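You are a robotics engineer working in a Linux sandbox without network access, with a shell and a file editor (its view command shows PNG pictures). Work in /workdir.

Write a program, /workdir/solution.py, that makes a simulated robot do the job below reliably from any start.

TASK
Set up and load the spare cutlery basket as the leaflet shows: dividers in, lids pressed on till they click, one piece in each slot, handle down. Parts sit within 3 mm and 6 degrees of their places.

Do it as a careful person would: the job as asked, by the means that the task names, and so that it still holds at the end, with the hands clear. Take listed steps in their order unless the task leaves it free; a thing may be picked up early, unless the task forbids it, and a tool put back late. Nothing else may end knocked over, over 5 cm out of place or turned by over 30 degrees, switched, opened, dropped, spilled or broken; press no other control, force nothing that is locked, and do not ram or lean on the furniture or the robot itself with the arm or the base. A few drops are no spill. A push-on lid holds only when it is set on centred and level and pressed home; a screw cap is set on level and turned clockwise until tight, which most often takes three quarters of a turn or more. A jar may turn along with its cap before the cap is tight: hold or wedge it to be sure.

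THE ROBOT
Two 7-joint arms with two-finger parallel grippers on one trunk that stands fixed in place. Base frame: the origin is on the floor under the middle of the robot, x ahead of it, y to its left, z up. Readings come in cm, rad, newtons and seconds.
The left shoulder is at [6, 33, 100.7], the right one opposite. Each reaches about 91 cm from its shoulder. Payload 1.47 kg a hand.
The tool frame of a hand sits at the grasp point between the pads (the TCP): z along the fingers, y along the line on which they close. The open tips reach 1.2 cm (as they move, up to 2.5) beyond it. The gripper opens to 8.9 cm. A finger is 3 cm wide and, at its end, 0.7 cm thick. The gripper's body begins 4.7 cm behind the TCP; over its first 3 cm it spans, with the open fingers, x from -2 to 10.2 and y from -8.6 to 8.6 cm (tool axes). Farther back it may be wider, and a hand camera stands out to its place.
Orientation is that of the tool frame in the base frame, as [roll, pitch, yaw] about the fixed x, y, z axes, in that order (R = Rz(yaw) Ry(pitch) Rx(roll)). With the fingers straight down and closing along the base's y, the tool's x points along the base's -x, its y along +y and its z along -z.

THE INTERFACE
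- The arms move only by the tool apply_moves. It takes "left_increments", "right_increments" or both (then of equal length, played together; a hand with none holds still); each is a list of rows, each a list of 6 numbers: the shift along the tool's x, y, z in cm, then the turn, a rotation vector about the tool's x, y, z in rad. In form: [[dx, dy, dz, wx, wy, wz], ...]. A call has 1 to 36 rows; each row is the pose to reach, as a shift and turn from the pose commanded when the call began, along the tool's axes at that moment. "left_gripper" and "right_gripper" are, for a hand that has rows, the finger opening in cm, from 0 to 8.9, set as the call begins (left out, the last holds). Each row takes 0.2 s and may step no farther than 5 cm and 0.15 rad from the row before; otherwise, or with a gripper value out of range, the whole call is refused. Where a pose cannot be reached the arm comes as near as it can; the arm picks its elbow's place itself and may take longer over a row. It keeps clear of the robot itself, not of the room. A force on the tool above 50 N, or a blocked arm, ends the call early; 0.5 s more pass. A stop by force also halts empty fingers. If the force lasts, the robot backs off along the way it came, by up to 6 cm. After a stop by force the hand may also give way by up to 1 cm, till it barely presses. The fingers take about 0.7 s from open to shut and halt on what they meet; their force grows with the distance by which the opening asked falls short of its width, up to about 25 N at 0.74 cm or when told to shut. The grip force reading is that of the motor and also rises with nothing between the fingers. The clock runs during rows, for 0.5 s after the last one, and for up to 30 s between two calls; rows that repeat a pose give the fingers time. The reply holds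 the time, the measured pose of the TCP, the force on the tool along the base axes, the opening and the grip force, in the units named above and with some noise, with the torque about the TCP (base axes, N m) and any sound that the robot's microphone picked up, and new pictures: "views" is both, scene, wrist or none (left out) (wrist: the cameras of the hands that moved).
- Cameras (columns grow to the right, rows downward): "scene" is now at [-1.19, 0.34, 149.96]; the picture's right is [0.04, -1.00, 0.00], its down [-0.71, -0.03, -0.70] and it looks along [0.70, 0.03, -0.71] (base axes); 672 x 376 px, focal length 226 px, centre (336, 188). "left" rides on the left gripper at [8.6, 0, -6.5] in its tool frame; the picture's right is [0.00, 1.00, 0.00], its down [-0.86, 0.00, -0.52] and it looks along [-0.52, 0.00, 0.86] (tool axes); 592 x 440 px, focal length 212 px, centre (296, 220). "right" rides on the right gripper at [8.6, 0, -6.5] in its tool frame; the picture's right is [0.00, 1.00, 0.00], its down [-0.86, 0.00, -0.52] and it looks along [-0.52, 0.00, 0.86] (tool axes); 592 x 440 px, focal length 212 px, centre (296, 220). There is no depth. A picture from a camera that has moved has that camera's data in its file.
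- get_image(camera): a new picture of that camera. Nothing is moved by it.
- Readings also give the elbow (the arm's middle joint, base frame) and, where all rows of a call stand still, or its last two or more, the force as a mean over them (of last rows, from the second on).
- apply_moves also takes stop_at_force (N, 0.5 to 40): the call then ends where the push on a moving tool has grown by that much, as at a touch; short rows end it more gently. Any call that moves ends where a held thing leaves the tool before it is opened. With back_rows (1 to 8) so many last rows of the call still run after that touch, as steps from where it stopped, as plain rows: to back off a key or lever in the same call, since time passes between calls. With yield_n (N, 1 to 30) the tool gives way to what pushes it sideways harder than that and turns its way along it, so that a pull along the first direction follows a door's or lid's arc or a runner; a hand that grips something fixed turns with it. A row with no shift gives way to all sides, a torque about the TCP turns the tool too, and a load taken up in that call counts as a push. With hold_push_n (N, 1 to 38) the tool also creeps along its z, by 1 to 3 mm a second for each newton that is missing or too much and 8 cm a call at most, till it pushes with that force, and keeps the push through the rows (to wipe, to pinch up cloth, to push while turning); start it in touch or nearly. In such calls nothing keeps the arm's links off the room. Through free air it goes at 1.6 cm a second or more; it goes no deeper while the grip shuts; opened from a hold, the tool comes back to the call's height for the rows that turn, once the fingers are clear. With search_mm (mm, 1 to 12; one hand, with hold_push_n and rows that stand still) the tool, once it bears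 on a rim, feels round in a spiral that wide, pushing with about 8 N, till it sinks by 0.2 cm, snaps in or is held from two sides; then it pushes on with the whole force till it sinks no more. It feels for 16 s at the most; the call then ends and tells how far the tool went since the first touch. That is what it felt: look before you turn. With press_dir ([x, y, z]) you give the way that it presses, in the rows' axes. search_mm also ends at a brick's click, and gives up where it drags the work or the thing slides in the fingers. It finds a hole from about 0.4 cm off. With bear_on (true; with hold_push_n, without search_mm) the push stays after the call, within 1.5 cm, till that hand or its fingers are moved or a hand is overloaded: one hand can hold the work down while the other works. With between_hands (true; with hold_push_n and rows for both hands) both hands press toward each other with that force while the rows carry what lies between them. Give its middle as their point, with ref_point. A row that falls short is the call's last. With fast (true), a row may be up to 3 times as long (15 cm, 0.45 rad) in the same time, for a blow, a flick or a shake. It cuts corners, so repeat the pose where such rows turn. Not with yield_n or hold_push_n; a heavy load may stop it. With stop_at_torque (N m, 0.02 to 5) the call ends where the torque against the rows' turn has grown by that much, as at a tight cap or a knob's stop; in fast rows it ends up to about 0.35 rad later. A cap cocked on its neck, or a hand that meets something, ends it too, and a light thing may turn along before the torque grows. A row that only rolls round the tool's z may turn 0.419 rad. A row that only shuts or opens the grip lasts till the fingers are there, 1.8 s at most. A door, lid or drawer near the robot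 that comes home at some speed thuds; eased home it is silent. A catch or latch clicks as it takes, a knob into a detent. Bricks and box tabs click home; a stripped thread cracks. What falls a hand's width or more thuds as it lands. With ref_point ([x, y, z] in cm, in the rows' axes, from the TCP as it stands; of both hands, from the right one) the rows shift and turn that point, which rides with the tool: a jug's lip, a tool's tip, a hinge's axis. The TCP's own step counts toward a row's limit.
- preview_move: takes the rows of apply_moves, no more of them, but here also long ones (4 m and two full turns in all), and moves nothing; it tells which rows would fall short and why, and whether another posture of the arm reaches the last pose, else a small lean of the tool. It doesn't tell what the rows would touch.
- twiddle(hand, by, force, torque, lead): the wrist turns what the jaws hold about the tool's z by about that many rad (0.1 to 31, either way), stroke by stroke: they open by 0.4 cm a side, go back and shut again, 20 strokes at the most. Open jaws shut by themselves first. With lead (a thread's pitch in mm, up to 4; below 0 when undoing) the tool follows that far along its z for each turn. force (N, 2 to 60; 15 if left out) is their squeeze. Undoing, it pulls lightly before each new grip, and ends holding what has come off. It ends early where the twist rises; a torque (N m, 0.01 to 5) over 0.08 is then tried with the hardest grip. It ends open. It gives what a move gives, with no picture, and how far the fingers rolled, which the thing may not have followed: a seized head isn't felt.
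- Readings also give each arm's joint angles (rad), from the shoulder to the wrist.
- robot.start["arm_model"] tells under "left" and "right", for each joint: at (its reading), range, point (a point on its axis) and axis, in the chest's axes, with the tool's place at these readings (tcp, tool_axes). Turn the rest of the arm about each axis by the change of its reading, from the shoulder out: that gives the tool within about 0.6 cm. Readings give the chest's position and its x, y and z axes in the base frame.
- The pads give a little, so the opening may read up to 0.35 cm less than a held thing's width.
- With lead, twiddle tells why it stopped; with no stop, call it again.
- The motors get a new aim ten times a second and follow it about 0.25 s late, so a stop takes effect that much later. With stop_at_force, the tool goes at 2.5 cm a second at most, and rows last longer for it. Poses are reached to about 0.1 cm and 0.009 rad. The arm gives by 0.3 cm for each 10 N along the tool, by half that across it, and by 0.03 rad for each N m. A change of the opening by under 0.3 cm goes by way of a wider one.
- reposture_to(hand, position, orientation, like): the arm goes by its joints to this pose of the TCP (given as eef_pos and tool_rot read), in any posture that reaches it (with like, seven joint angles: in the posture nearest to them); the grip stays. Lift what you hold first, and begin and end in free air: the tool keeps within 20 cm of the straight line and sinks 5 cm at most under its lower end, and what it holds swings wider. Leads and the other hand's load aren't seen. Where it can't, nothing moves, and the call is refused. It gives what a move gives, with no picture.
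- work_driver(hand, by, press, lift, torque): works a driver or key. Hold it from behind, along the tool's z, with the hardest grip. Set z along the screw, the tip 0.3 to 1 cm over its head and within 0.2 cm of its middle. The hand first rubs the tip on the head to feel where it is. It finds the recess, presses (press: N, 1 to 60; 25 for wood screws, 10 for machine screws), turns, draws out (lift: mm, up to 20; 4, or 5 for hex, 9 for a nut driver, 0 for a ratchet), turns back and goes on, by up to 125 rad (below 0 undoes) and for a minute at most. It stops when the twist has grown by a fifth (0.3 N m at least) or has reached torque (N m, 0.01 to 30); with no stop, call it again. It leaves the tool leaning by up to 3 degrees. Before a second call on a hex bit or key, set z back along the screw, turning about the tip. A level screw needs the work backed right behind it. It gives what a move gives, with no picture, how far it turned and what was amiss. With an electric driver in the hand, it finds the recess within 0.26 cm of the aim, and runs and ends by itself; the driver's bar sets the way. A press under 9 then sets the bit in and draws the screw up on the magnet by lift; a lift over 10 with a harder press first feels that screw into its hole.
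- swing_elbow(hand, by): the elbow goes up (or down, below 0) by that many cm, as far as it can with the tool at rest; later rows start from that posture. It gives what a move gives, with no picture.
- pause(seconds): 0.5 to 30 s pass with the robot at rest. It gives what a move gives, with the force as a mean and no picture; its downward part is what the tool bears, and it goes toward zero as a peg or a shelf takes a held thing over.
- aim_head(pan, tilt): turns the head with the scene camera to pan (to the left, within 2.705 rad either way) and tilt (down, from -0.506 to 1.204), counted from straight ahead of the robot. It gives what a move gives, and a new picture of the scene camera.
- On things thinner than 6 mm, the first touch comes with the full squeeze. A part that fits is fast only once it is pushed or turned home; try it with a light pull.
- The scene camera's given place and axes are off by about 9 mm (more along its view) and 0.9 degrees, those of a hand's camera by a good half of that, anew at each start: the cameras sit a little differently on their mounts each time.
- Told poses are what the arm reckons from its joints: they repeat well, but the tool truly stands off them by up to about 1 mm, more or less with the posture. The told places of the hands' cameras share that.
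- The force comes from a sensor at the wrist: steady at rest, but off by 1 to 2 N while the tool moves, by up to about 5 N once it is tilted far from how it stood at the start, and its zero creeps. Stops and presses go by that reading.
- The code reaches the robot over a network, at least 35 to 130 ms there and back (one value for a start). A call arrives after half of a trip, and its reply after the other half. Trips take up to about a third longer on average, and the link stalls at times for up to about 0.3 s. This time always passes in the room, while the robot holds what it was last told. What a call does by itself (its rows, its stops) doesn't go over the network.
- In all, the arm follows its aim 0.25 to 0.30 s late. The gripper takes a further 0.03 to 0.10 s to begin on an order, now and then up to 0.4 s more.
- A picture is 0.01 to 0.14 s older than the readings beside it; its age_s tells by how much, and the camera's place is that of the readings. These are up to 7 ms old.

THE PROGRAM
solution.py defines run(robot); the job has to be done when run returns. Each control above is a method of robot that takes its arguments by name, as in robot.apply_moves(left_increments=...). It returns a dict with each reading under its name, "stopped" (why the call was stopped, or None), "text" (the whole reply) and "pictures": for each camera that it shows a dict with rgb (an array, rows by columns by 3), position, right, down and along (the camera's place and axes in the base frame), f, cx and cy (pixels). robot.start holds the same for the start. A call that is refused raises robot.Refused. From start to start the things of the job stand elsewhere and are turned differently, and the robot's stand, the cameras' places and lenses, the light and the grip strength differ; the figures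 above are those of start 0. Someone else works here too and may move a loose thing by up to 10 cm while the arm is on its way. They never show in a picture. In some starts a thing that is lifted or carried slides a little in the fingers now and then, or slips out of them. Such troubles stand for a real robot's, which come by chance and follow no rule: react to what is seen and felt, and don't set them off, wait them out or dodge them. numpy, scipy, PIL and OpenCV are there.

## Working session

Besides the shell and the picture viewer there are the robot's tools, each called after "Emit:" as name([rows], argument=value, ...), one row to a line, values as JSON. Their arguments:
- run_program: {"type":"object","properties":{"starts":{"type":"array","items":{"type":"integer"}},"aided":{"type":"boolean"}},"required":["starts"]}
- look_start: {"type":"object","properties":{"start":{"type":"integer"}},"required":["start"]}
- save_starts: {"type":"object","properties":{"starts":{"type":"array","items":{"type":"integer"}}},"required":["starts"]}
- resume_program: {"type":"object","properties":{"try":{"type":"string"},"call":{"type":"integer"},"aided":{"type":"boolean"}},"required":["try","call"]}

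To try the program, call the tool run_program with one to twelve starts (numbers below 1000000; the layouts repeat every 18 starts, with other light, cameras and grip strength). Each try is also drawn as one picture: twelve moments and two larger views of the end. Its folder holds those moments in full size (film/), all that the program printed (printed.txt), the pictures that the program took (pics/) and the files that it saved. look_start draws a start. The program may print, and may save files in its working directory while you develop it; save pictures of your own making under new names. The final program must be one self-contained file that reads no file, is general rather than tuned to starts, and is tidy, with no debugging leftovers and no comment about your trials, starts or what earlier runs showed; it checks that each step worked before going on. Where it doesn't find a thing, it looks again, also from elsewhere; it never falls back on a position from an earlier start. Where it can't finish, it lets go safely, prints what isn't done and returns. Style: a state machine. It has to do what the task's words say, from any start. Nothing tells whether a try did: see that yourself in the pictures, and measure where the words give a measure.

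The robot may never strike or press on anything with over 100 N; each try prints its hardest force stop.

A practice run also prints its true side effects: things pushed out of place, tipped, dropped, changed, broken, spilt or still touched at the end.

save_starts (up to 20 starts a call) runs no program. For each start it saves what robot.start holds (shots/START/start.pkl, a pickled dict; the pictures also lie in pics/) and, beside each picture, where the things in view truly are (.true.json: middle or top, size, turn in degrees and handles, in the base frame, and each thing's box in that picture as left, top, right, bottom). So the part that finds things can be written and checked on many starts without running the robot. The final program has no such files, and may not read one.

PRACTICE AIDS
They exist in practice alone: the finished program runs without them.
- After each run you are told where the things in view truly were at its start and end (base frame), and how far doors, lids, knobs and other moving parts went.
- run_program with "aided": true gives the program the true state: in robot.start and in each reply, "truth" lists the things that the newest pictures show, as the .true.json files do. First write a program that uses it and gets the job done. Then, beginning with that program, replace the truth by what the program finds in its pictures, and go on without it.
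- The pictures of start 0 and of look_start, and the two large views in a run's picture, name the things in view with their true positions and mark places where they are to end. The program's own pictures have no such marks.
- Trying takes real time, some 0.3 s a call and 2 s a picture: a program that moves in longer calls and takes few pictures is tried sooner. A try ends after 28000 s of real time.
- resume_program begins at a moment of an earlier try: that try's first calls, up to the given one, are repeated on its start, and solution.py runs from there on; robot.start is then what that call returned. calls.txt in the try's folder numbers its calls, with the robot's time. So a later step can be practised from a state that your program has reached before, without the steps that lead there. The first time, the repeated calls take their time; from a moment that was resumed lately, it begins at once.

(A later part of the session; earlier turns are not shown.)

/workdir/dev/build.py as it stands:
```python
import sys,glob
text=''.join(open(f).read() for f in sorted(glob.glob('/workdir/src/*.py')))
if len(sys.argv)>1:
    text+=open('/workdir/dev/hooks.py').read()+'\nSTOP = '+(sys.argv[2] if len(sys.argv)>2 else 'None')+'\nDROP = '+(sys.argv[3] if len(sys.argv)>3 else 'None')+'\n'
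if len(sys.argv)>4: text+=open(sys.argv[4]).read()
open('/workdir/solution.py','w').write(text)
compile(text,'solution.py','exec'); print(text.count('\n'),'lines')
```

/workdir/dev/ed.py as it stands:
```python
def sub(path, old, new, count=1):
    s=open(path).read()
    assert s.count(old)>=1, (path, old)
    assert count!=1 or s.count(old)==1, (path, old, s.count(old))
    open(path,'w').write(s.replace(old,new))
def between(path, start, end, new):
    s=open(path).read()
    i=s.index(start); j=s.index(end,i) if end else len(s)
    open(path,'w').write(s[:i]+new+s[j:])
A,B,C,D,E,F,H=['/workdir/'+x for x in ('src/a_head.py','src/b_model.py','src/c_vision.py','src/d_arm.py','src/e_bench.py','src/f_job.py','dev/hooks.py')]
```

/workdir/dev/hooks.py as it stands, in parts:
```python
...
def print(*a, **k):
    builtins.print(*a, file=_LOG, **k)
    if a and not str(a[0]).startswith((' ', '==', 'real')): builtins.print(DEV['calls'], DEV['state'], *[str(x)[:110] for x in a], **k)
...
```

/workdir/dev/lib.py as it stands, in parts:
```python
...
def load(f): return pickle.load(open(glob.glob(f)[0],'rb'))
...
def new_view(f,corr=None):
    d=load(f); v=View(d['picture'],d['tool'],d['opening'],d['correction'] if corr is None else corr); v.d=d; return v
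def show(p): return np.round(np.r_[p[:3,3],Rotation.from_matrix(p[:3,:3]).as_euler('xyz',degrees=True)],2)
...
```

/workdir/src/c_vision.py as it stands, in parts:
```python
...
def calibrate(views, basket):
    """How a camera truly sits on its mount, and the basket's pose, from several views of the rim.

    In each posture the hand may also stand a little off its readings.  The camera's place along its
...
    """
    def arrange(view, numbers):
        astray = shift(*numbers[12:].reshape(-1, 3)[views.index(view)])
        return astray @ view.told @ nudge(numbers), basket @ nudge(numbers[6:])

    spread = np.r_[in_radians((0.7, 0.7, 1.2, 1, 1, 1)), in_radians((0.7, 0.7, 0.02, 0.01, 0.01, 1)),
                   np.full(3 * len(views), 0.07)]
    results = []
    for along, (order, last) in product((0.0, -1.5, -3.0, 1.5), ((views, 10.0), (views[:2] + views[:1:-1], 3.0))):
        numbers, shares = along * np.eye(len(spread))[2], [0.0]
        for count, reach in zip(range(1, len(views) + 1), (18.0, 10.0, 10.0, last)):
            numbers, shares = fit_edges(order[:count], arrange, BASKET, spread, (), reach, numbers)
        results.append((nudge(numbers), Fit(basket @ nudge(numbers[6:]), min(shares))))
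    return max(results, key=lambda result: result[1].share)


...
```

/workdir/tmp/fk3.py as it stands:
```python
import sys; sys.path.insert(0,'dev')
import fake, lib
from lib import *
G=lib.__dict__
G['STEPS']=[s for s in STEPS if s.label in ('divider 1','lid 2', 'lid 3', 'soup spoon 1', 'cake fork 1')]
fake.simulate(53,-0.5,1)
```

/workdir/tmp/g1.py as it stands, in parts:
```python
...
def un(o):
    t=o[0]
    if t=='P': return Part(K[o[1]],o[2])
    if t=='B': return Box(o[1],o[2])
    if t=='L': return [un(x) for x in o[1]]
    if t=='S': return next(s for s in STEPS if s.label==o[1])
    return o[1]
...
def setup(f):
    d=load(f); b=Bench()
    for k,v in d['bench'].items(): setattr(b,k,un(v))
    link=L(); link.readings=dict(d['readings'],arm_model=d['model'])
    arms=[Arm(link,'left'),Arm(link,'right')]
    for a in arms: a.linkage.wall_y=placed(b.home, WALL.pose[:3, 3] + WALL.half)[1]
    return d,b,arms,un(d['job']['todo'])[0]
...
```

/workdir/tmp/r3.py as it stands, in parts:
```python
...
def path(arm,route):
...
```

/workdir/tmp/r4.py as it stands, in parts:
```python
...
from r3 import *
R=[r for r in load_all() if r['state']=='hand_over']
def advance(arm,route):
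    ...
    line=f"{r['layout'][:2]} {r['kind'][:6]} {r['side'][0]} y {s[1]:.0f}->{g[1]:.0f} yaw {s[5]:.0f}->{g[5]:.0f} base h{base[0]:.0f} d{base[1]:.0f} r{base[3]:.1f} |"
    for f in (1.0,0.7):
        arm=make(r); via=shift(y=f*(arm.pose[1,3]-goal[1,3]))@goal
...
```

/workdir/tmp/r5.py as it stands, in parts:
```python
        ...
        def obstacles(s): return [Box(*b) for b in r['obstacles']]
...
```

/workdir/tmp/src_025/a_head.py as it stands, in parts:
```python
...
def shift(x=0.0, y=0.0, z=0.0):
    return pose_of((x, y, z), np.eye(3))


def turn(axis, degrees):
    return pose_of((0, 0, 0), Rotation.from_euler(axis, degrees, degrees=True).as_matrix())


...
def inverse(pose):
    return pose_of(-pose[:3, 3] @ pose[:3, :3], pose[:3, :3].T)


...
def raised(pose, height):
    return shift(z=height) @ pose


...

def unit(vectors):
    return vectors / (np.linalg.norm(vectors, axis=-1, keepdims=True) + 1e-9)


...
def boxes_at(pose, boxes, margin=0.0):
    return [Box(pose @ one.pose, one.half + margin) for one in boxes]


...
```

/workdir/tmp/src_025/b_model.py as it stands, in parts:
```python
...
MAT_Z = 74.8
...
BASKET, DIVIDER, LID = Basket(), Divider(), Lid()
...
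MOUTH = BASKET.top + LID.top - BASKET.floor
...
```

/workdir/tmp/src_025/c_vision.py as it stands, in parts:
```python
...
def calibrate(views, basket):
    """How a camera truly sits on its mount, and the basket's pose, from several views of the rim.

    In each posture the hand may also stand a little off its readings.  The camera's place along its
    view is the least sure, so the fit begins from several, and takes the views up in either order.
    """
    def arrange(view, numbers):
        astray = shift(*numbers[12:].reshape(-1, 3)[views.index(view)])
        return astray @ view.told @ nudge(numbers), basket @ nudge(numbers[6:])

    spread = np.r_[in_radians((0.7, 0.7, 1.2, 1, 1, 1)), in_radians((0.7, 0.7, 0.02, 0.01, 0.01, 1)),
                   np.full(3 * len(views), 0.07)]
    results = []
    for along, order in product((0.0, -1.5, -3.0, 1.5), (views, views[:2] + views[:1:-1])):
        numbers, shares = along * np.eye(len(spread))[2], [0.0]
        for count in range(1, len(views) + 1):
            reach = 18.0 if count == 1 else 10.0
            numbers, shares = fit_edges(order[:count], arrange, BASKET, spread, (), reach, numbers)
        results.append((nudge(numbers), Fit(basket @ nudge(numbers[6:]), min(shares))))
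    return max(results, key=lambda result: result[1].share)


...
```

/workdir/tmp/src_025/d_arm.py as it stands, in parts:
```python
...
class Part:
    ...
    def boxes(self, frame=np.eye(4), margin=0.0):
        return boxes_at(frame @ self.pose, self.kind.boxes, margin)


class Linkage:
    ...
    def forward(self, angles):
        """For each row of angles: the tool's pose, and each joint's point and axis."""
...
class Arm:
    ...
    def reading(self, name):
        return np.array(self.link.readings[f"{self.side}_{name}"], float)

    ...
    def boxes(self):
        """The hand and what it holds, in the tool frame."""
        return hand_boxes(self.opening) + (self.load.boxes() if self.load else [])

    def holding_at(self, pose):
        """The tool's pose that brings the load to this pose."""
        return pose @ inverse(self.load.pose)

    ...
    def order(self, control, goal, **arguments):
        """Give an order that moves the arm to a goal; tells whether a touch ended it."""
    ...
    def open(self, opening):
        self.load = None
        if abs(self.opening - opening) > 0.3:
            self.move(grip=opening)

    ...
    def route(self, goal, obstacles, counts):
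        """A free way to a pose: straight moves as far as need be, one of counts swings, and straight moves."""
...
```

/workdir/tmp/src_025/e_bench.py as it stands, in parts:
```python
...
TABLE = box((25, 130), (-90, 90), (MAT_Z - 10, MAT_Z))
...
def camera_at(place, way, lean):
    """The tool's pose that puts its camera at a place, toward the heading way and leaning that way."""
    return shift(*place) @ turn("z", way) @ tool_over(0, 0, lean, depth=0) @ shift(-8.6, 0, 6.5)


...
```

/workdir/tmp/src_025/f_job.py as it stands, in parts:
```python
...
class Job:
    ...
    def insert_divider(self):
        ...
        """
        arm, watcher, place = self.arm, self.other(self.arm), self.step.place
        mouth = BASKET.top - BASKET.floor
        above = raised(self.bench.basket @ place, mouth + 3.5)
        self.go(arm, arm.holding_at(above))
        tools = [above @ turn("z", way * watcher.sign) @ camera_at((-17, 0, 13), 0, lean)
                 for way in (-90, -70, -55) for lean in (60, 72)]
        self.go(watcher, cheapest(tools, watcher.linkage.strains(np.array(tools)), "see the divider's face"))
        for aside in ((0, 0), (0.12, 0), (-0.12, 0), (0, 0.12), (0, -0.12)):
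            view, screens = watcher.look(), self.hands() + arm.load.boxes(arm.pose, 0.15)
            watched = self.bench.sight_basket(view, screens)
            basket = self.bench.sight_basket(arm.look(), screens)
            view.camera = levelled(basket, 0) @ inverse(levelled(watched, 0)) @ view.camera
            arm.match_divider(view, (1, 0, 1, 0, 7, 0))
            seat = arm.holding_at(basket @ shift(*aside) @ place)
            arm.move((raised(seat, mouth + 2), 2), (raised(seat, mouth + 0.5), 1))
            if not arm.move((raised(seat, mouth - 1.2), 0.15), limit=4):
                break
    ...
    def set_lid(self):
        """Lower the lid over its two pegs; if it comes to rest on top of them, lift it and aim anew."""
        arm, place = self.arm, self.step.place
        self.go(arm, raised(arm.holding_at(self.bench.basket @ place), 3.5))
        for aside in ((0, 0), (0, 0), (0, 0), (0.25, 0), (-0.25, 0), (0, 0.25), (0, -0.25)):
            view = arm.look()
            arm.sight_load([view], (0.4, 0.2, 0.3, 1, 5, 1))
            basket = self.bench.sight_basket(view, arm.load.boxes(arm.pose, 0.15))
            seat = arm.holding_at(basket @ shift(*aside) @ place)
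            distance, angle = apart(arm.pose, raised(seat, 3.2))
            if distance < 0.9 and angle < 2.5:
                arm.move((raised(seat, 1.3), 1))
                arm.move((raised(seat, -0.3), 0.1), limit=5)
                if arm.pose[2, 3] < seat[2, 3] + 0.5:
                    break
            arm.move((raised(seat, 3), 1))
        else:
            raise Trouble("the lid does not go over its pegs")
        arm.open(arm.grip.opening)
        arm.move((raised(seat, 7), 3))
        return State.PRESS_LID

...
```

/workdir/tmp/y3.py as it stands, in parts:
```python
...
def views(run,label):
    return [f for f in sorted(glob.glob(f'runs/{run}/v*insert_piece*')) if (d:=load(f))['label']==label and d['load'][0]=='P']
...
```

```bash
cd /workdir; export OMP_NUM_THREADS=1; python3 - <<'E'
import sys; sys.path.insert(0,'dev')
from ed import *
sub(C,'''    In each posture the hand may also stand a little off its readings.  The camera's place along its
    view is the least sure, so the fit begins from several, and takes the views up in either order.
''','''    In each posture the hand may also stand a little off its readings.  The camera's place along its
    view is the least sure, so the fit begins from several.  The slanting third view is the easiest to
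    mistake, so it is also taken up last, and then searched only narrowly.
''')
sub(C,'''    for along, order in product((0.0, -1.5, -3.0, 1.5), (views, views[:2] + views[:1:-1])):
        numbers, shares = along * np.eye(len(spread))[2], [0.0]
        for count in range(1, len(views) + 1):
            reach = 18.0 if count == 1 else 10.0
''','''    for along, (order, last) in product((0.0, -1.5, -3.0, 1.5), ((views, 10.0), (views[:2] + views[:1:-1], 3.0))):
        numbers, shares = along * np.eye(len(spread))[2], [0.0]
        for count, reach in zip(range(1, len(views) + 1), (18.0, 10.0, 10.0, last)):
''')
E
cat tmp/g1.py | head -30; grep -h -B4 -A1 "insert_piece.*\|was refused" runs/02[2-5]*/log.txt | grep -B3 "was refused" | grep -E " app | rep |refused" | cut -c1-150
```

```text
import sys; sys.path.insert(0,'dev')
from lib import *
K={k.name:k for k in (BASKET,DIVIDER,LID,*PIECES)}
def un(o):
    t=o[0]
    if t=='P': return Part(K[o[1]],o[2])
    if t=='B': return Box(o[1],o[2])
    if t=='L': return [un(x) for x in o[1]]
    if t=='S': return next(s for s in STEPS if s.label==o[1])
    return o[1]
class L: pass
def setup(f):
    d=load(f); b=Bench()
    for k,v in d['bench'].items(): setattr(b,k,un(v))
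    link=L(); link.readings=dict(d['readings'],arm_model=d['model'])
    arms=[Arm(link,'left'),Arm(link,'right')]
    for a in arms: a.linkage.wall_y=placed(b.home, WALL.pose[:3, 3] + WALL.half)[1]
    return d,b,arms,un(d['job']['todo'])[0]
if __name__=='__main__':
  for f in sorted(glob.glob(sys.argv[1])):
    d,b,arms,step=setup(f)
    t=time.time(); p=plan_step(b,arms,step,[]); t=time.time()-t
    print(f[5:],step.label,[show(q.pose)[[0,1,2,3,4,5]].tolist() for q in b.loose if q.kind is step.kind],'cost %.1f'%p.cost,p.arm and p.arm.side,p[3:],'%.1fs'%t,flush=True)
  748 t1478 l rep  [51.2, -1.56, 100.34] F [-0.2, 0.1, -0.8] w 1.4 q [0.7, -0.0, -0.2, 2.3, -1.2, 0.2, 1.7]
  750 t1480 l app 3 [51.13, -1.56, 105.34] F [-0.1, 0.0, -0.5] w 1.4 q [0.9, -0.1, -0.3, 2.3, -0.9, 0.3, 1.4]
  751 t1482 l rep  [50.95, -1.39, 101.38] F [0.0, 0.1, -0.6] w 1.4 q [1.2, -0.1, -0.6, 2.4, -0.1, -0.1, 0.3]
coffee spoon 2: reposture_to was refused: it found no way there; nothing moved
  612 t1238 r rep  [34.96, -44.29, 105.31] F [0.3, 0.8, -1.4] w 2.75 q [-0.3, -0.7, -0.2, 2.4, 0.2, 1.3, -1.2]
  613 t1241 l app 4 [46.75, -7.06, 92.49] F [-0.5, -0.3, -0.6] w 2.44 q [0.2, 0.4, 0.2, 2.0, -1.7, -0.5, 1.1]
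coffee spoon 1: reposture_to was refused: it found no way there; nothing moved
  717 t1422 r rep  [34.93, -44.29, 105.26] F [-0.2, 0.1, -0.1] w 2.8 q [-0.4, -0.7, -0.1, 2.4, 0.2, 1.3, -1.2]
  718 t1424 l app 4 [42.97, -12.96, 92.45] F [0.9, 1.3, 1.1] w 2.43 q [0.6, 0.6, -0.1, 1.8, -1.7, -0.8, 1.0]
coffee spoon 3: reposture_to was refused: it found no way there; nothing moved
  721 t1425 l app 1 [42.97, -12.96, 92.41] F [0.6, 1.1, 0.8] w 2.43 q [0.6, 0.6, -0.1, 1.8, -1.7, -0.8, 1.0]
coffee spoon 3: reposture_to was refused: it found no way there; nothing moved
  574 t1084 r rep  [34.88, -44.28, 105.28] F [-0.1, -0.8, -0.3] w 2.75 q [-0.4, -0.7, -0.1, 2.4, 0.2, 1.3, -1.2]
  575 t1086 l app 3 [51.68, -8.38, 87.64] F [1.8, 1.5, -0.1] w 2.43 q [0.3, 0.6, 0.1, 1.9, -1.4, -0.6, 0.7]
coffee spoon 3: reposture_to was refused: it found no way there; nothing moved
  578 t1087 l app 1 [51.69, -8.37, 87.62] F [2.1, 1.5, -0.2] w 2.43 q [0.3, 0.6, 0.1, 1.9, -1.4, -0.6, 0.7]
  579 t1088 l app 2 [51.73, -8.36, 89.43] F [2.0, 1.6, -0.1] w 2.43 q [0.3, 0.6, 0.1, 1.9, -1.5, -0.6, 0.8]
coffee spoon 3: reposture_to was refused: it found no way there; nothing moved
```

```bash
cd /workdir; export OMP_NUM_THREADS=1; cat > tmp/k5.py <<'E'
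import sys,re; sys.path.insert(0,'tmp')
from g1 import *
for f,pose_call in (('runs/025_start127/state_0577_recover.pkl',0),('runs/024_start96/state_0720_recover.pkl',0)):
    d,b,arms,step=setup(f)
    arm=arms[0]; arm.load=un(d['arms'][0]['load']); kind=arm.load.kind; along=step.place[0,3]
    slot = shift(along, 0, BASKET.floor - BASKET.top) @ turn("y", -90)
    corner = shift(along - kind.half_thickness, -kind.width / 2, LID.top)
    lid=b.basket@shift(0,step.place[1,3],BASKET.top)
    leaning = corner @ shift(-10.5-along,0,3.5) @ turn("y", -14) @ turn("x", 10) @ inverse(corner)
    goal=arm.holding_at(lid @ leaning @ raised(slot, MOUTH))
    obs=[TABLE]+b.obstacles()+boxes_at(arms[1].pose,arms[1].boxes())
    print(f,arm.reading('joint angles'),show(arm.pose),'->',show(goal))
    for name,g in (('insert',goal),('park',camera_at((40, 40, MAT_Z + 39), -40, 15))):
      for counts in ((1,),(3,)):
        try: be,sw,af=arm.route(g,obs,counts)
        except NoWay: print('noway'); continue
        print(' ',name,counts,[show(p)[:3] for p in be])
        q=arm.reading('joint angles')
        for p,a in sw:
            T=arm.linkage.forward(np.linspace(q,a,12))[0][:,:3,3]; print('      ',np.round(a,2),show(p)[:3],'astray %.1f'%np.linalg.norm(T-np.linspace(T[0],T[-1],12),axis=1).max(),'sink %.1f'%(min(T[0,2],T[-1,2])-T[:,2].min())); q=a
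print()
for f in sorted(glob.glob('runs/02[3-5]*/log.txt')):
    q={}; st=''
    for l in open(f):
        if l.startswith('=='): st=l[3:].split(' (')[0]
        m=re.match(r'  (\d+) t\d+ (\w) (\w+) \d* ?(\[[^]]*\]).* q (\[[^]]*\])',l)
        if m:
            h=m.group(2); a=np.array(eval(m.group(5)))
            if m.group(3)=='rep' and h=='l' and h in q and st.startswith('insert_piece coffee') and q[h][5]<-0.3: print(f[5:17],m.group(1),q[h],'->',a)
            q[h]=a
E
python3 tmp/k5.py | head -70
```

```text
runs/025_start127/state_0577_recover.pkl [ 0.272  0.621  0.133  1.948 -1.4   -0.63   0.703] [ 51.68  -8.38  87.64 179.11 -54.77 -70.82] -> [ 54.99 -14.05 100.   165.34  48.27 171.54]
  insert (1,) []
       [ 1.09  0.44 -0.15  1.48 -0.88  1.01 -1.8 ] [ 54.99 -14.05 105.  ] astray 8.3 sink 0.1
  insert (3,) []
       [ 0.66  0.32 -0.06  2.02 -1.31 -0.09  0.  ] [ 52.78 -10.27  93.43] astray 1.3 sink 0.0
       [ 0.89  0.28 -0.07  1.88 -1.11  0.5  -0.87] [ 53.89 -12.16  99.21] astray 1.0 sink 0.0
       [ 1.09  0.44 -0.15  1.48 -0.88  1.01 -1.8 ] [ 54.99 -14.05 105.  ] astray 1.3 sink 0.0
noway
  park (3,) []
       [ 0.52 -0.22  0.04  2.58 -1.56  0.33  1.07] [46.1   9.17 93.53] astray 2.7 sink 0.0
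       [ 0.04 -0.71  0.33  2.69 -0.29  0.83 -0.11] [40.51 26.71 99.41] astray 4.8 sink 0.0
       [-0.4  -0.68 -0.11  2.42  0.18  1.3  -1.23] [ 34.93  44.26 105.3 ] astray 2.0 sink 0.0
runs/024_start96/state_0720_recover.pkl [ 0.579  0.555 -0.096  1.81  -1.728 -0.838  1.009] [  42.97  -12.96   92.45 -179.22  -53.51  -90.7 ] -> [ 45.04 -18.86 100.   165.34  48.27 171.86]
  insert (1,) []
       [ 1.29  0.43 -0.14  1.47 -0.87  1.19 -1.68] [ 45.04 -18.86 105.  ] astray 12.1 sink 0.0
  insert (3,) []
       [ 0.52  0.22  0.3   1.96 -2.43 -0.02  1.06] [ 43.66 -14.93  96.63] astray 3.5 sink 1.2
       [ 1.18  0.17 -0.17  2.   -1.37  0.55 -0.52] [ 44.35 -16.89 100.82] astray 3.2 sink 0.0
       [ 1.29  0.43 -0.14  1.47 -0.87  1.19 -1.68] [ 45.04 -18.86 105.  ] astray 2.6 sink 0.0
noway
  park (3,) []
       [ 0.78 -0.43 -0.04  2.72 -1.9   0.43  1.38] [40.29  6.11 96.73] astray 3.1 sink 0.0
       [ 0.18 -0.89  0.35  2.79 -0.38  0.86  0.06] [ 37.61  25.19 101.01] astray 5.1 sink 0.0
       [-0.4  -0.68 -0.11  2.42  0.18  1.3  -1.23] [ 34.93  44.26 105.3 ] astray 1.7 sink 0.0

023_start93/ 615 [ 0.4  0.4  0.4  2.2 -0.7 -0.4  0.3] -> [ 0.6  0.4  0.3  1.9 -0.7  0.2 -0.5]
024_start100 585 [ 0.3  0.4  0.5  2.2 -0.9 -0.4  0.4] -> [ 0.6  0.3  0.4  2.  -0.8  0.2 -0.3]
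025_start129 710 [ 0.3  0.4  0.5  2.2 -0.9 -0.4  0.4] -> [ 0.6  0.3  0.3  2.  -0.8  0.2 -0.3]
025_start136 597 [ 0.4  0.4  0.4  2.2 -0.8 -0.4  0.3] -> [ 0.6  0.3  0.3  2.  -0.7  0.2 -0.4]
```

```bash
cd /workdir; export OMP_NUM_THREADS=1; python3 dev/tl.py 025_start137 535 740 | cut -c1-170 | grep -v "match moved \[0. 0. 0.\]" | head -120
```

```text
 match moved [-0.15 0. 0. ] [-0. -1. 0.]
 fit cake fork share 0.68 at [ 52.21 -17.09 94.4 ] [ 147.09 -71.49 -144.92]
 twist 0.7
 shows back False
 match moved [ 0.15 -0. 0. ] [-0. 1. 0.]
 fit cake fork share 0.67 at [ 59.44 -16.45 92.86] [ 142.01 -73.43 -139.54]
 twist -1.3
 fit lid share 0.76 at [ 64.32 -15.51 82.7 ] [0. 0. 1.24]
  543 t1061 l app 22 [57.26, -17.76, 97.72] F [2.7, 2.8, 0.5] w 1.88 stopped in row 15 (left hand): the force on the tool changed 
 plan right [ 53.64 -41.99 76.2 -0.01 0. 0.06] cost 8.68 (0, np.int64(1), np.True_)
== pick coffee spoon 1 (call 548
 fit coffee spoon share 0.85 at [ 55.78 -42.09 76.35] [ 0.01 1.58 179.88]
 fit coffee spoon share 0.95 at [ 55.79 -46.6 76.13] [ 0.02 0.85 -179.51]
 fit coffee spoon share 0.96 at [ 55.81 -50.92 76.36] [ -0.18 1.26 -179.12]
 fit coffee spoon share 0.85 at [ 60.98 -42.1 76.49] [ 0. -1.57 -0.12]
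 fit coffee spoon share 0.85 at [ 60.98 -42.12 76.29] [-0. -0. -0.29]
== lay_down coffee spoon 1 (call 558
  559 t1098 r app 9 [48.15, -42.01, 99.3] F [-1.2, -0.1, -0.3] w 0.0 heard: thud stopped in row 9 (right hand): the held thing lef
coffee spoon 1: the part slipped out of the fingers
 plan right [ 53.42 -42.92 76.2 -0. -0. 6.98] cost 9.97 (0, np.int64(5), np.True_)
== pick coffee spoon 1 (call 573
 fit coffee spoon share 0.61 at [ 55.51 -42.75 76.25] [ 0.05 -0.09 -172.81]
 fit coffee spoon share 0.97 at [ 55.74 -50.72 76.75] [ -0.15 -0.15 -179.97]
 fit coffee spoon share 0.61 at [ 60.67 -42.1 76.25] [-0.05 0.09 7.19]
 match moved [-0. 0. 0.2] [0. 0. 0.]
 fit coffee spoon share 0.61 at [ 60.72 -42.1 76.43] [-0. -0. 7.19]
== lay_down coffee spoon 1 (call 581
  585 t1152 r app 17 [48.12, -21.95, 77.75] F [-0.3, -0.4, -0.2] w 1.4 stopped in row 11 (right hand): the force on the tool chang
 plan left [ 48.09 -17.61 75.25 0. 0. -90. ] cost 3.42 (0, np.int64(0), np.False_)
== pick coffee spoon 1 (call 587
 fit coffee spoon share 0.91 at [ 48.06 -19.65 75.06] [ 0. 0.66 90.05]
 fit coffee spoon share 0.91 at [ 48.06 -24.85 75. ] [ -0.01 0.29 -89.97]
 match moved [0. 0. 0.2] [ 0. -0. -0.]
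 fit coffee spoon share 0.92 at [ 48.07 -24.88 75.22] [ -0. -0. -89.99]
== hand_over coffee spoon 1 (call 597
 match moved [-0.15 0. -0.2 ] [-0. -1. 0.]
 fit coffee spoon share 0.85 at [ 48.15 -23.21 81.59] [ -0.01 -1.17 -89.9 ]
 fit Head share 0.70 at [ 48.1 -16.1 81.41] [ -0.02 -2.71 -89.85]
== insert_piece coffee spoon 1 (call 607
 match moved [0.15 0. 0. ] [ 0. -2. -0.]
 fit coffee spoon share 0.79 at [ 52.38 -22.86 94.41] [ 149.91 -70.46 -148.02]
 twist 5.0
 shows back False
 fit coffee spoon share 0.81 at [ 66.15 -21.64 92.65] [ 143.1 -72.43 -141.29]
 twist 0.3
 fit lid share 0.75 at [ 64.61 -21.61 82.7 ] [ 0. -0. 0.51]
  615 t1203 r app 22 [64.5, -23.96, 96.41] F [-0.5, 0.2, 0.0] w 2.2 stopped in row 15 (right hand): the force on the tool changed 
  616 t1207 r app 14 [66.82, -22.16, 97.01] F [-0.1, 0.2, 0.8] w 2.2 stopped in row 12 (right hand): the force on the tool changed
 match moved [-0.3 0. -0. ] [ 0. -3. 3.2]
 fit coffee spoon share 0.51 at [ 66.53 -22.62 92.37] [ 156.77 -71.57 -155.63]
 twist 17.5
 fit lid share 0.66 at [ 64.64 -21.62 82.7 ] [ 0. -0. 0.63]
 match moved [ 0.3 -0. -0. ] [ 0. 2. -0.8]
 fit coffee spoon share 0.73 at [ 66.11 -22.76 92.99] [ 136.79 -72.93 -134.52]
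 twist 6.2
 fit lid share 0.77 at [ 64.55 -21.52 82.7 ] [ 0. -0. 0.42]
  622 t1217 r app 22 [64.38, -23.53, 96.33] F [-0.7, -0.2, -0.1] w 2.2 stopped in row 17 (right hand): the force on the tool chang
  623 t1220 r app 13 [66.48, -21.82, 96.86] F [-0.8, 1.2, 0.0] w 0.56 stopped in row 9 (right hand): the force on the tool changed
 match moved [1.2 0. 0. ] [ -0. -10. 3.2]
 fit coffee spoon share 0.44 at [ 66.84 -23.12 94. ] [ 165.56 -64.92 -165.43]
 twist 24.3
 fit lid share 0.73 at [ 64.52 -21.48 82.7 ] [ 0. -0. 0.4]
 match moved [-0.3 0. 0. ] [-0. -9. 3.2]
 fit coffee spoon share 0.15 at [ 66.89 -22.62 92.41] [ 163.09 -66.7 -162.53]
coffee spoon 1: the coffee spoon does not sit in the fingers as it should
== lay_down coffee spoon 1 (call 630
  635 t1244 r app 17 [45.81, -30.32, 78.81] F [0.1, -0.4, -0.3] w 0.52 stopped in row 12 (right hand): the force on the tool chang
 plan left [ 45.59 -17.61 75.25 0. 0. -90. ] cost 3.43 (0, np.int64(0), np.False_)
== pick coffee spoon 1 (call 637
 fit coffee spoon share 0.96 at [ 45.5 -19.49 75.01] [ 0.24 0.4 81.33]
 fit coffee spoon share 0.98 at [ 44.71 -24.63 74.92] [ -0.23 0.46 -98.62]
 match moved [0. 0. 0.2] [0. 0. 0.]
 fit coffee spoon share 0.98 at [ 44.72 -24.66 75.16] [ -0. -0. -98.58]
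== hand_over coffee spoon 1 (call 646
 match moved [-0.15 -0. -0.2 ] [ 0. -1. -0.]
 fit coffee spoon share 0.77 at [ 48.13 -23.29 81.7 ] [ -0.06 -0.96 -90.18]
 fit Head share 0.71 at [ 48.18 -16.12 81.59] [ -0.06 -0.76 -90.16]
== insert_piece coffee spoon 1 (call 655
  657 t1282 r app 4 [48.16, -29.67, 92.34] F [-0.3, -0.6, -0.6] w 1.56 heard: thud
  658 t1283 r rep  [47.72, -29.91, 91.97] F [-0.4, 0.5, 0.2] w 0.0 stopped (right hand): the held thing left the tool; the command
coffee spoon 1: the part slipped out of the fingers
 plan left [ 48.22 -18.34 76.2 -0. -0. -92.09] cost 3.67 (0, np.int64(1), np.False_)
== pick coffee spoon 1 (call 673
 fit coffee spoon share 0.87 at [ 48.03 -20.24 75.09] [-0.13 1.6 85.92]
 fit coffee spoon share 0.86 at [ 47.66 -25.42 75.24] [ 0.16 -1.61 -94.06]
 fit coffee spoon share 0.88 at [ 47.65 -25.43 75.03] [ 0. -0. -94.1]
== hand_over coffee spoon 1 (call 680
 fit coffee spoon share 0.74 at [ 48.21 -23.29 81.52] [ 0.03 0.69 -90.1 ]
 fit Head share 0.80 at [ 48.2 -16.07 81.62] [ 0.05 1.23 -90.18]
== insert_piece coffee spoon 1 (call 690
 match moved [-0.15 -0. 0. ] [0. 0. 0.]
 fit coffee spoon share 0.95 at [ 52.34 -22.88 94.21] [ 146.08 -73.02 -144.38]
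 twist 1.7
 shows back True
== lay_down coffee spoon 1 (call 696
  701 t1360 r app 17 [48.15, -31.32, 77.51] F [-0.2, -0.6, -0.1] w 2.4 stopped in row 11 (right hand): the force on the tool chang
 plan left [ 48.09 -17.61 75.25 180. 0. -90. ] cost 1.16 (0, np.int64(3), np.False_)
== pick coffee spoon 1 (call 703
 fit coffee spoon share 0.88 at [ 47.78 -18.93 76.42] [ 0.01 -0.24 90.72]
 fit coffee spoon share 0.00 at [ 60.96 -45.74 76.2 ] [ 0. 0. 104.72]
 fit coffee spoon share 0.91 at [ 47.85 -24.44 76.11] [179.99 -0.04 -89.21]
 match moved [ 1.35 0. -1. ] [ 0. -0. -0.]
 fit coffee spoon share 0.61 at [ 47.81 -25.64 75.07] [ 0. 0. -89.29]
== hand_over coffee spoon 1 (call 712
 match moved [-0.3 0. -0.2] [ 0. -1. -0.]
 fit coffee spoon share 0.89 at [ 47.73 -19.33 93.91] [-179.97 -29.01 -89.96]
== insert_piece coffee spoon 1 (call 723
 match moved [ 0.3 -0. -0. ] [ 0. -1. -1.6]
 fit coffee spoon share 0.84 at [ 52.23 -22.85 94.52] [ 144.6 -71.55 -143.05]
 twist -0.8
 shows back False
 fit coffee spoon share 0.82 at [ 66.31 -22.37 92.7 ] [ 145.12 -72.31 -143.12]
 twist -15.8
 fit lid share 0.71 at [ 64.5 -21.47 82.7 ] [0. 0. 0.5]
 fit coffee spoon share 0.94 at [ 66.28 -22.41 92.66] [ 145.07 -72.39 -143.65]
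 twist -11.4
 fit lid share 0.71 at [ 64.52 -21.46 82.7 ] [-0. 0. 0.61]
  734 t1420 r app 21 [64.4, -23.45, 96.08] F [0.1, -1.0, 0.3] w 2.32 stopped in row 15 (right hand): the force on the tool changed
 plan right [ 53.66 -46.45 76.2 -0. 0.01 0. ] cost 5.14 (0, np.int64(0), np.False_)
== pick coffee spoon 2 (call 739
```

```bash
cd /workdir; export OMP_NUM_THREADS=1; sed -e "s/r\['state'\]=='hand_over'/r['state']=='set_aside'/" -e "s/for f in (1.0,0.7)/for f in (1.0,)/" tmp/r4.py > tmp/r6.py; (python3 tmp/r6.py 0 2 > tmp/r4a.txt & python3 tmp/r6.py 1 2 > tmp/r4b.txt; wait); cat tmp/r4a.txt tmp/r4b.txt
```

```text
(63, -5.5) soup s r y -4->-8 yaw -144->-90 base h22 d8 r0.6 | st 0.1/0.1 h22,13 d8,9 r0.8 |
(63, -5.5) coffee r y -37->5 yaw -0->90 base h29 d9 r0.9 | st 0.0/0.0 h11,16 d9,9 r0.6 |
(63, -5.5) coffee r y -42->5 yaw -0->90 base h29 d9 r0.9 | st 0.1/0.0 h11,16 d9,9 r0.8 |
(63, 4.5) dinner l y 42->-4 yaw -0->-90 base h29 d4 r1.4 | st 0.1/0.0 h17,12 d6,9 r0.6 |
(63, 4.5) soup s l y 6->7 yaw -144->90 base h22 d6 r1.3 | st 0.1/0.1 h22,13 d6,9 r1.3 |
(63, 4.5) coffee r y -6->6 yaw -144->-90 base h22 d8 r0.5 | st 0.1/0.1 h22,8 d8,9 r0.6 |
(58, -0.5) coffee r y -32->10 yaw -0->90 base h29 d9 r0.9 | st 0.1/0.0 h11,17 d9,9 r0.9 |
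(53, -0.5) soup s r y 1->-3 yaw -144->-90 base h22 d7 r0.7 | st 0.2/0.2 h22,13 d7,9 r0.9 |
(53, -5.5) soup s r y -4->-8 yaw -144->-90 base h22 d7 r0.7 | st 0.2/0.2 h22,13 d7,9 r0.7 |
(48, 4.5) soup s r y 6->2 yaw -144->-90 base h22 d6 r1.0 | st 0.3/0.2 h17,34 d9,-1 r23.2 |
(48, -10.5) soup s r y -9->-13 yaw -144->-90 base h22 d7 r0.6 | st 0.2/0.2 h22,13 d7,9 r0.8 |
(48, -10.5) coffee r y -21->-9 yaw -144->-90 base h17 d6 r0.5 | st 0.2/0.2 h17,8 d6,9 r0.5 |
(48, -15.5) coffee r y -47->-5 yaw -0->90 base h29 d9 r0.9 | st 0.1/0.0 h11,16 d9,9 r0.9 |
(48, -15.5) coffee r y -52->-5 yaw -0->90 base h29 d9 r0.9 | st 0.1/0.0 h7,16 d9,3 r1.5 |
(48, -0.5) coffee l y -11->-2 yaw -144->90 base h22 d4 r1.1 | st 0.2/0.2 h17,13 d9,9 r0.7 |
(48, -5.5) coffee l y -16->-7 yaw -144->90 base h22 d4 r1.1 | st 0.2/0.2 h22,18 d3,8 r3.3 |
(43, -5.5) coffee l y -16->-7 yaw -144->90 base h17 d3 r2.2 | st 0.2/0.3 h17,13 d9,9 r0.7 |
(43, -0.5) coffee l y -11->4 yaw -144->90 base h22 d5 r0.8 | st 0.2/0.2 h17,24 d9,-1 r17.7 |
(63, -5.5) cake f r y -24->5 yaw 0->90 base h29 d9 r1.1 | st 0.1/0.0 h23,12 d9,9 r0.6 |
(63, -5.5) coffee r y -16->-4 yaw -144->-90 base h17 d8 r0.3 | st 0.1/0.2 h17,8 d8,9 r0.3 |
(63, 4.5) dinner l y 46->-4 yaw -0->-90 base h17 d6 r0.4 | st 0.1/0.0 h12,17 d9,9 r0.6 |
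(63, 4.5) soup s l y 32->-4 yaw -0->-90 base h29 d4 r1.7 | st 0.0/0.0 h7,11 d9,9 r0.1 |
(63, 4.5) coffee r y -27->-6 yaw -0->-90 base h11 d9 r0.1 | st 0.1/0.1 h11,7 d9,9 r0.1 |
(58, -0.5) soup s r y 1->-3 yaw -144->-90 base h18 d7 r0.8 | st 0.2/0.2 h22,13 d7,9 r0.7 |
(58, -0.5) coffee r y -11->1 yaw -144->-90 base h17 d8 r0.4 | st 0.2/0.2 h17,8 d8,9 r0.4 |
(53, -0.5) coffee l y -11->-2 yaw -144->90 base h22 d6 r1.2 | st 0.2/0.2 h17,13 d3,9 r2.4 |
(53, -5.5) coffee l y -16->-7 yaw -144->90 base h22 d7 r1.0 | st 0.1/0.2 h17,13 d4,9 r1.5 |
(48, 4.5) coffee l y -6->3 yaw -144->90 base h22 d4 r1.7 | st 0.3/0.2 h17,41 d9,-4 r21.8 |
(48, -10.5) coffee r y -42->0 yaw -0->90 base h29 d9 r0.9 | st 0.1/0.0 h11,16 d9,9 r0.8 |
(48, -15.5) soup s r y -14->-18 yaw -144->-90 base h22 d7 r0.5 | st 0.2/0.1 h22,13 d7,9 r1.0 |
(48, -15.5) coffee r y -26->-17 yaw -144->90 base h22 d6 r4.4 | st 0.1/0.1 h22,13 d9,9 r1.6 |
(48, -0.5) soup s r y 1->-3 yaw -144->-90 base h22 d6 r0.8 | st 0.3/0.2 h17,13 d6,9 r1.1 |
(48, -5.5) soup s r y -4->-8 yaw -144->-90 base h22 d7 r0.7 | st 0.2/0.2 h17,13 d6,9 r0.8 |
(43, -5.5) soup s r y -4->-8 yaw -144->-90 base h22 d6 r0.7 | st 0.3/0.2 h17,13 d6,9 r1.0 |
(43, -0.5) soup s r y 1->-3 yaw -144->-90 base h22 d6 r0.8 | st 0.3/0.2 h13,27 d9,-1 r16.9 |
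```

```bash
cd /workdir; export OMP_NUM_THREADS=1; python3 - <<'E'
import sys; sys.path.insert(0,'dev')
from ed import *
sub(F,'''        for aside in ((0, 0), (0, 0), (0, 0), (0.25, 0), (-0.25, 0), (0, 0.25), (0, -0.25)):
''','''        for aside in [(0, 0)] * 3 + around(0.12) + around(0.25):
''')
sub(F,'''        for aside in ((0, 0), (0.12, 0), (-0.12, 0), (0, 0.12), (0, -0.12)):
''','''        for aside in [(0, 0)] + around(0.12):
''')
sub(A,'''def unit(vectors):''','''def around(distance):
    """Four shifts (x, y) of this length."""
    return [(distance, 0), (-distance, 0), (0, distance), (0, -distance)]


def unit(vectors):''')
E
awk 'length>120' src/*.py; grep -n "around" src/*.py; REAL=1 python3 tmp/fk3.py 2>&1 | tail -3
python3 - <<'E'
import sys; sys.path.insert(0,'dev')
from lib import *
views=[new_view(f'runs/025_start137/v{i}_*.pkl',np.eye(4)) for i in ('0006','0009','0011','0013')]
for n in (4,3,2,1): c,f=calibrate(views[:n],views[0].d['basket']); print(n,show(c),f.share)
E
python3 dev/build.py dev None None; rm -rf tmp/src_026; cp -r src tmp/src_026
sed -e "s/for f in (1.0,0.7)/for f in (1.0,)/" tmp/r4.py > tmp/r7.py; nohup python3 tmp/r7.py 0 1 > tmp/r7.txt 2>&1 &
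```

```text
src/a_head.py:95:def around(distance):
src/f_job.py:349:        for aside in [(0, 0)] + around(0.12):
src/f_job.py:378:        for aside in [(0, 0)] * 3 + around(0.12) + around(0.25):
The basket is set up and loaded.
(53, -0.5, 1) t 406 calls 168 cpu 32 worst 0.3 l0(3.0) l0(3.1) r0(3.1) l5(5.9) l0(0.4) r0(3.7)
4 [-0.44 -0.07  0.37  0.31  0.07  0.05] 0.8041237113402062
3 [-0.48 -0.03  0.37  0.28  0.19 -0.09] 0.7903780068728522
2 [-0.47 -0.02  0.38  0.26  0.21 -0.11] 0.9253246753246753
1 [ 0.03 -0.03  0.35 -0.22 -0.04 -0.13] 0.9302325581395349
2302 lines
```

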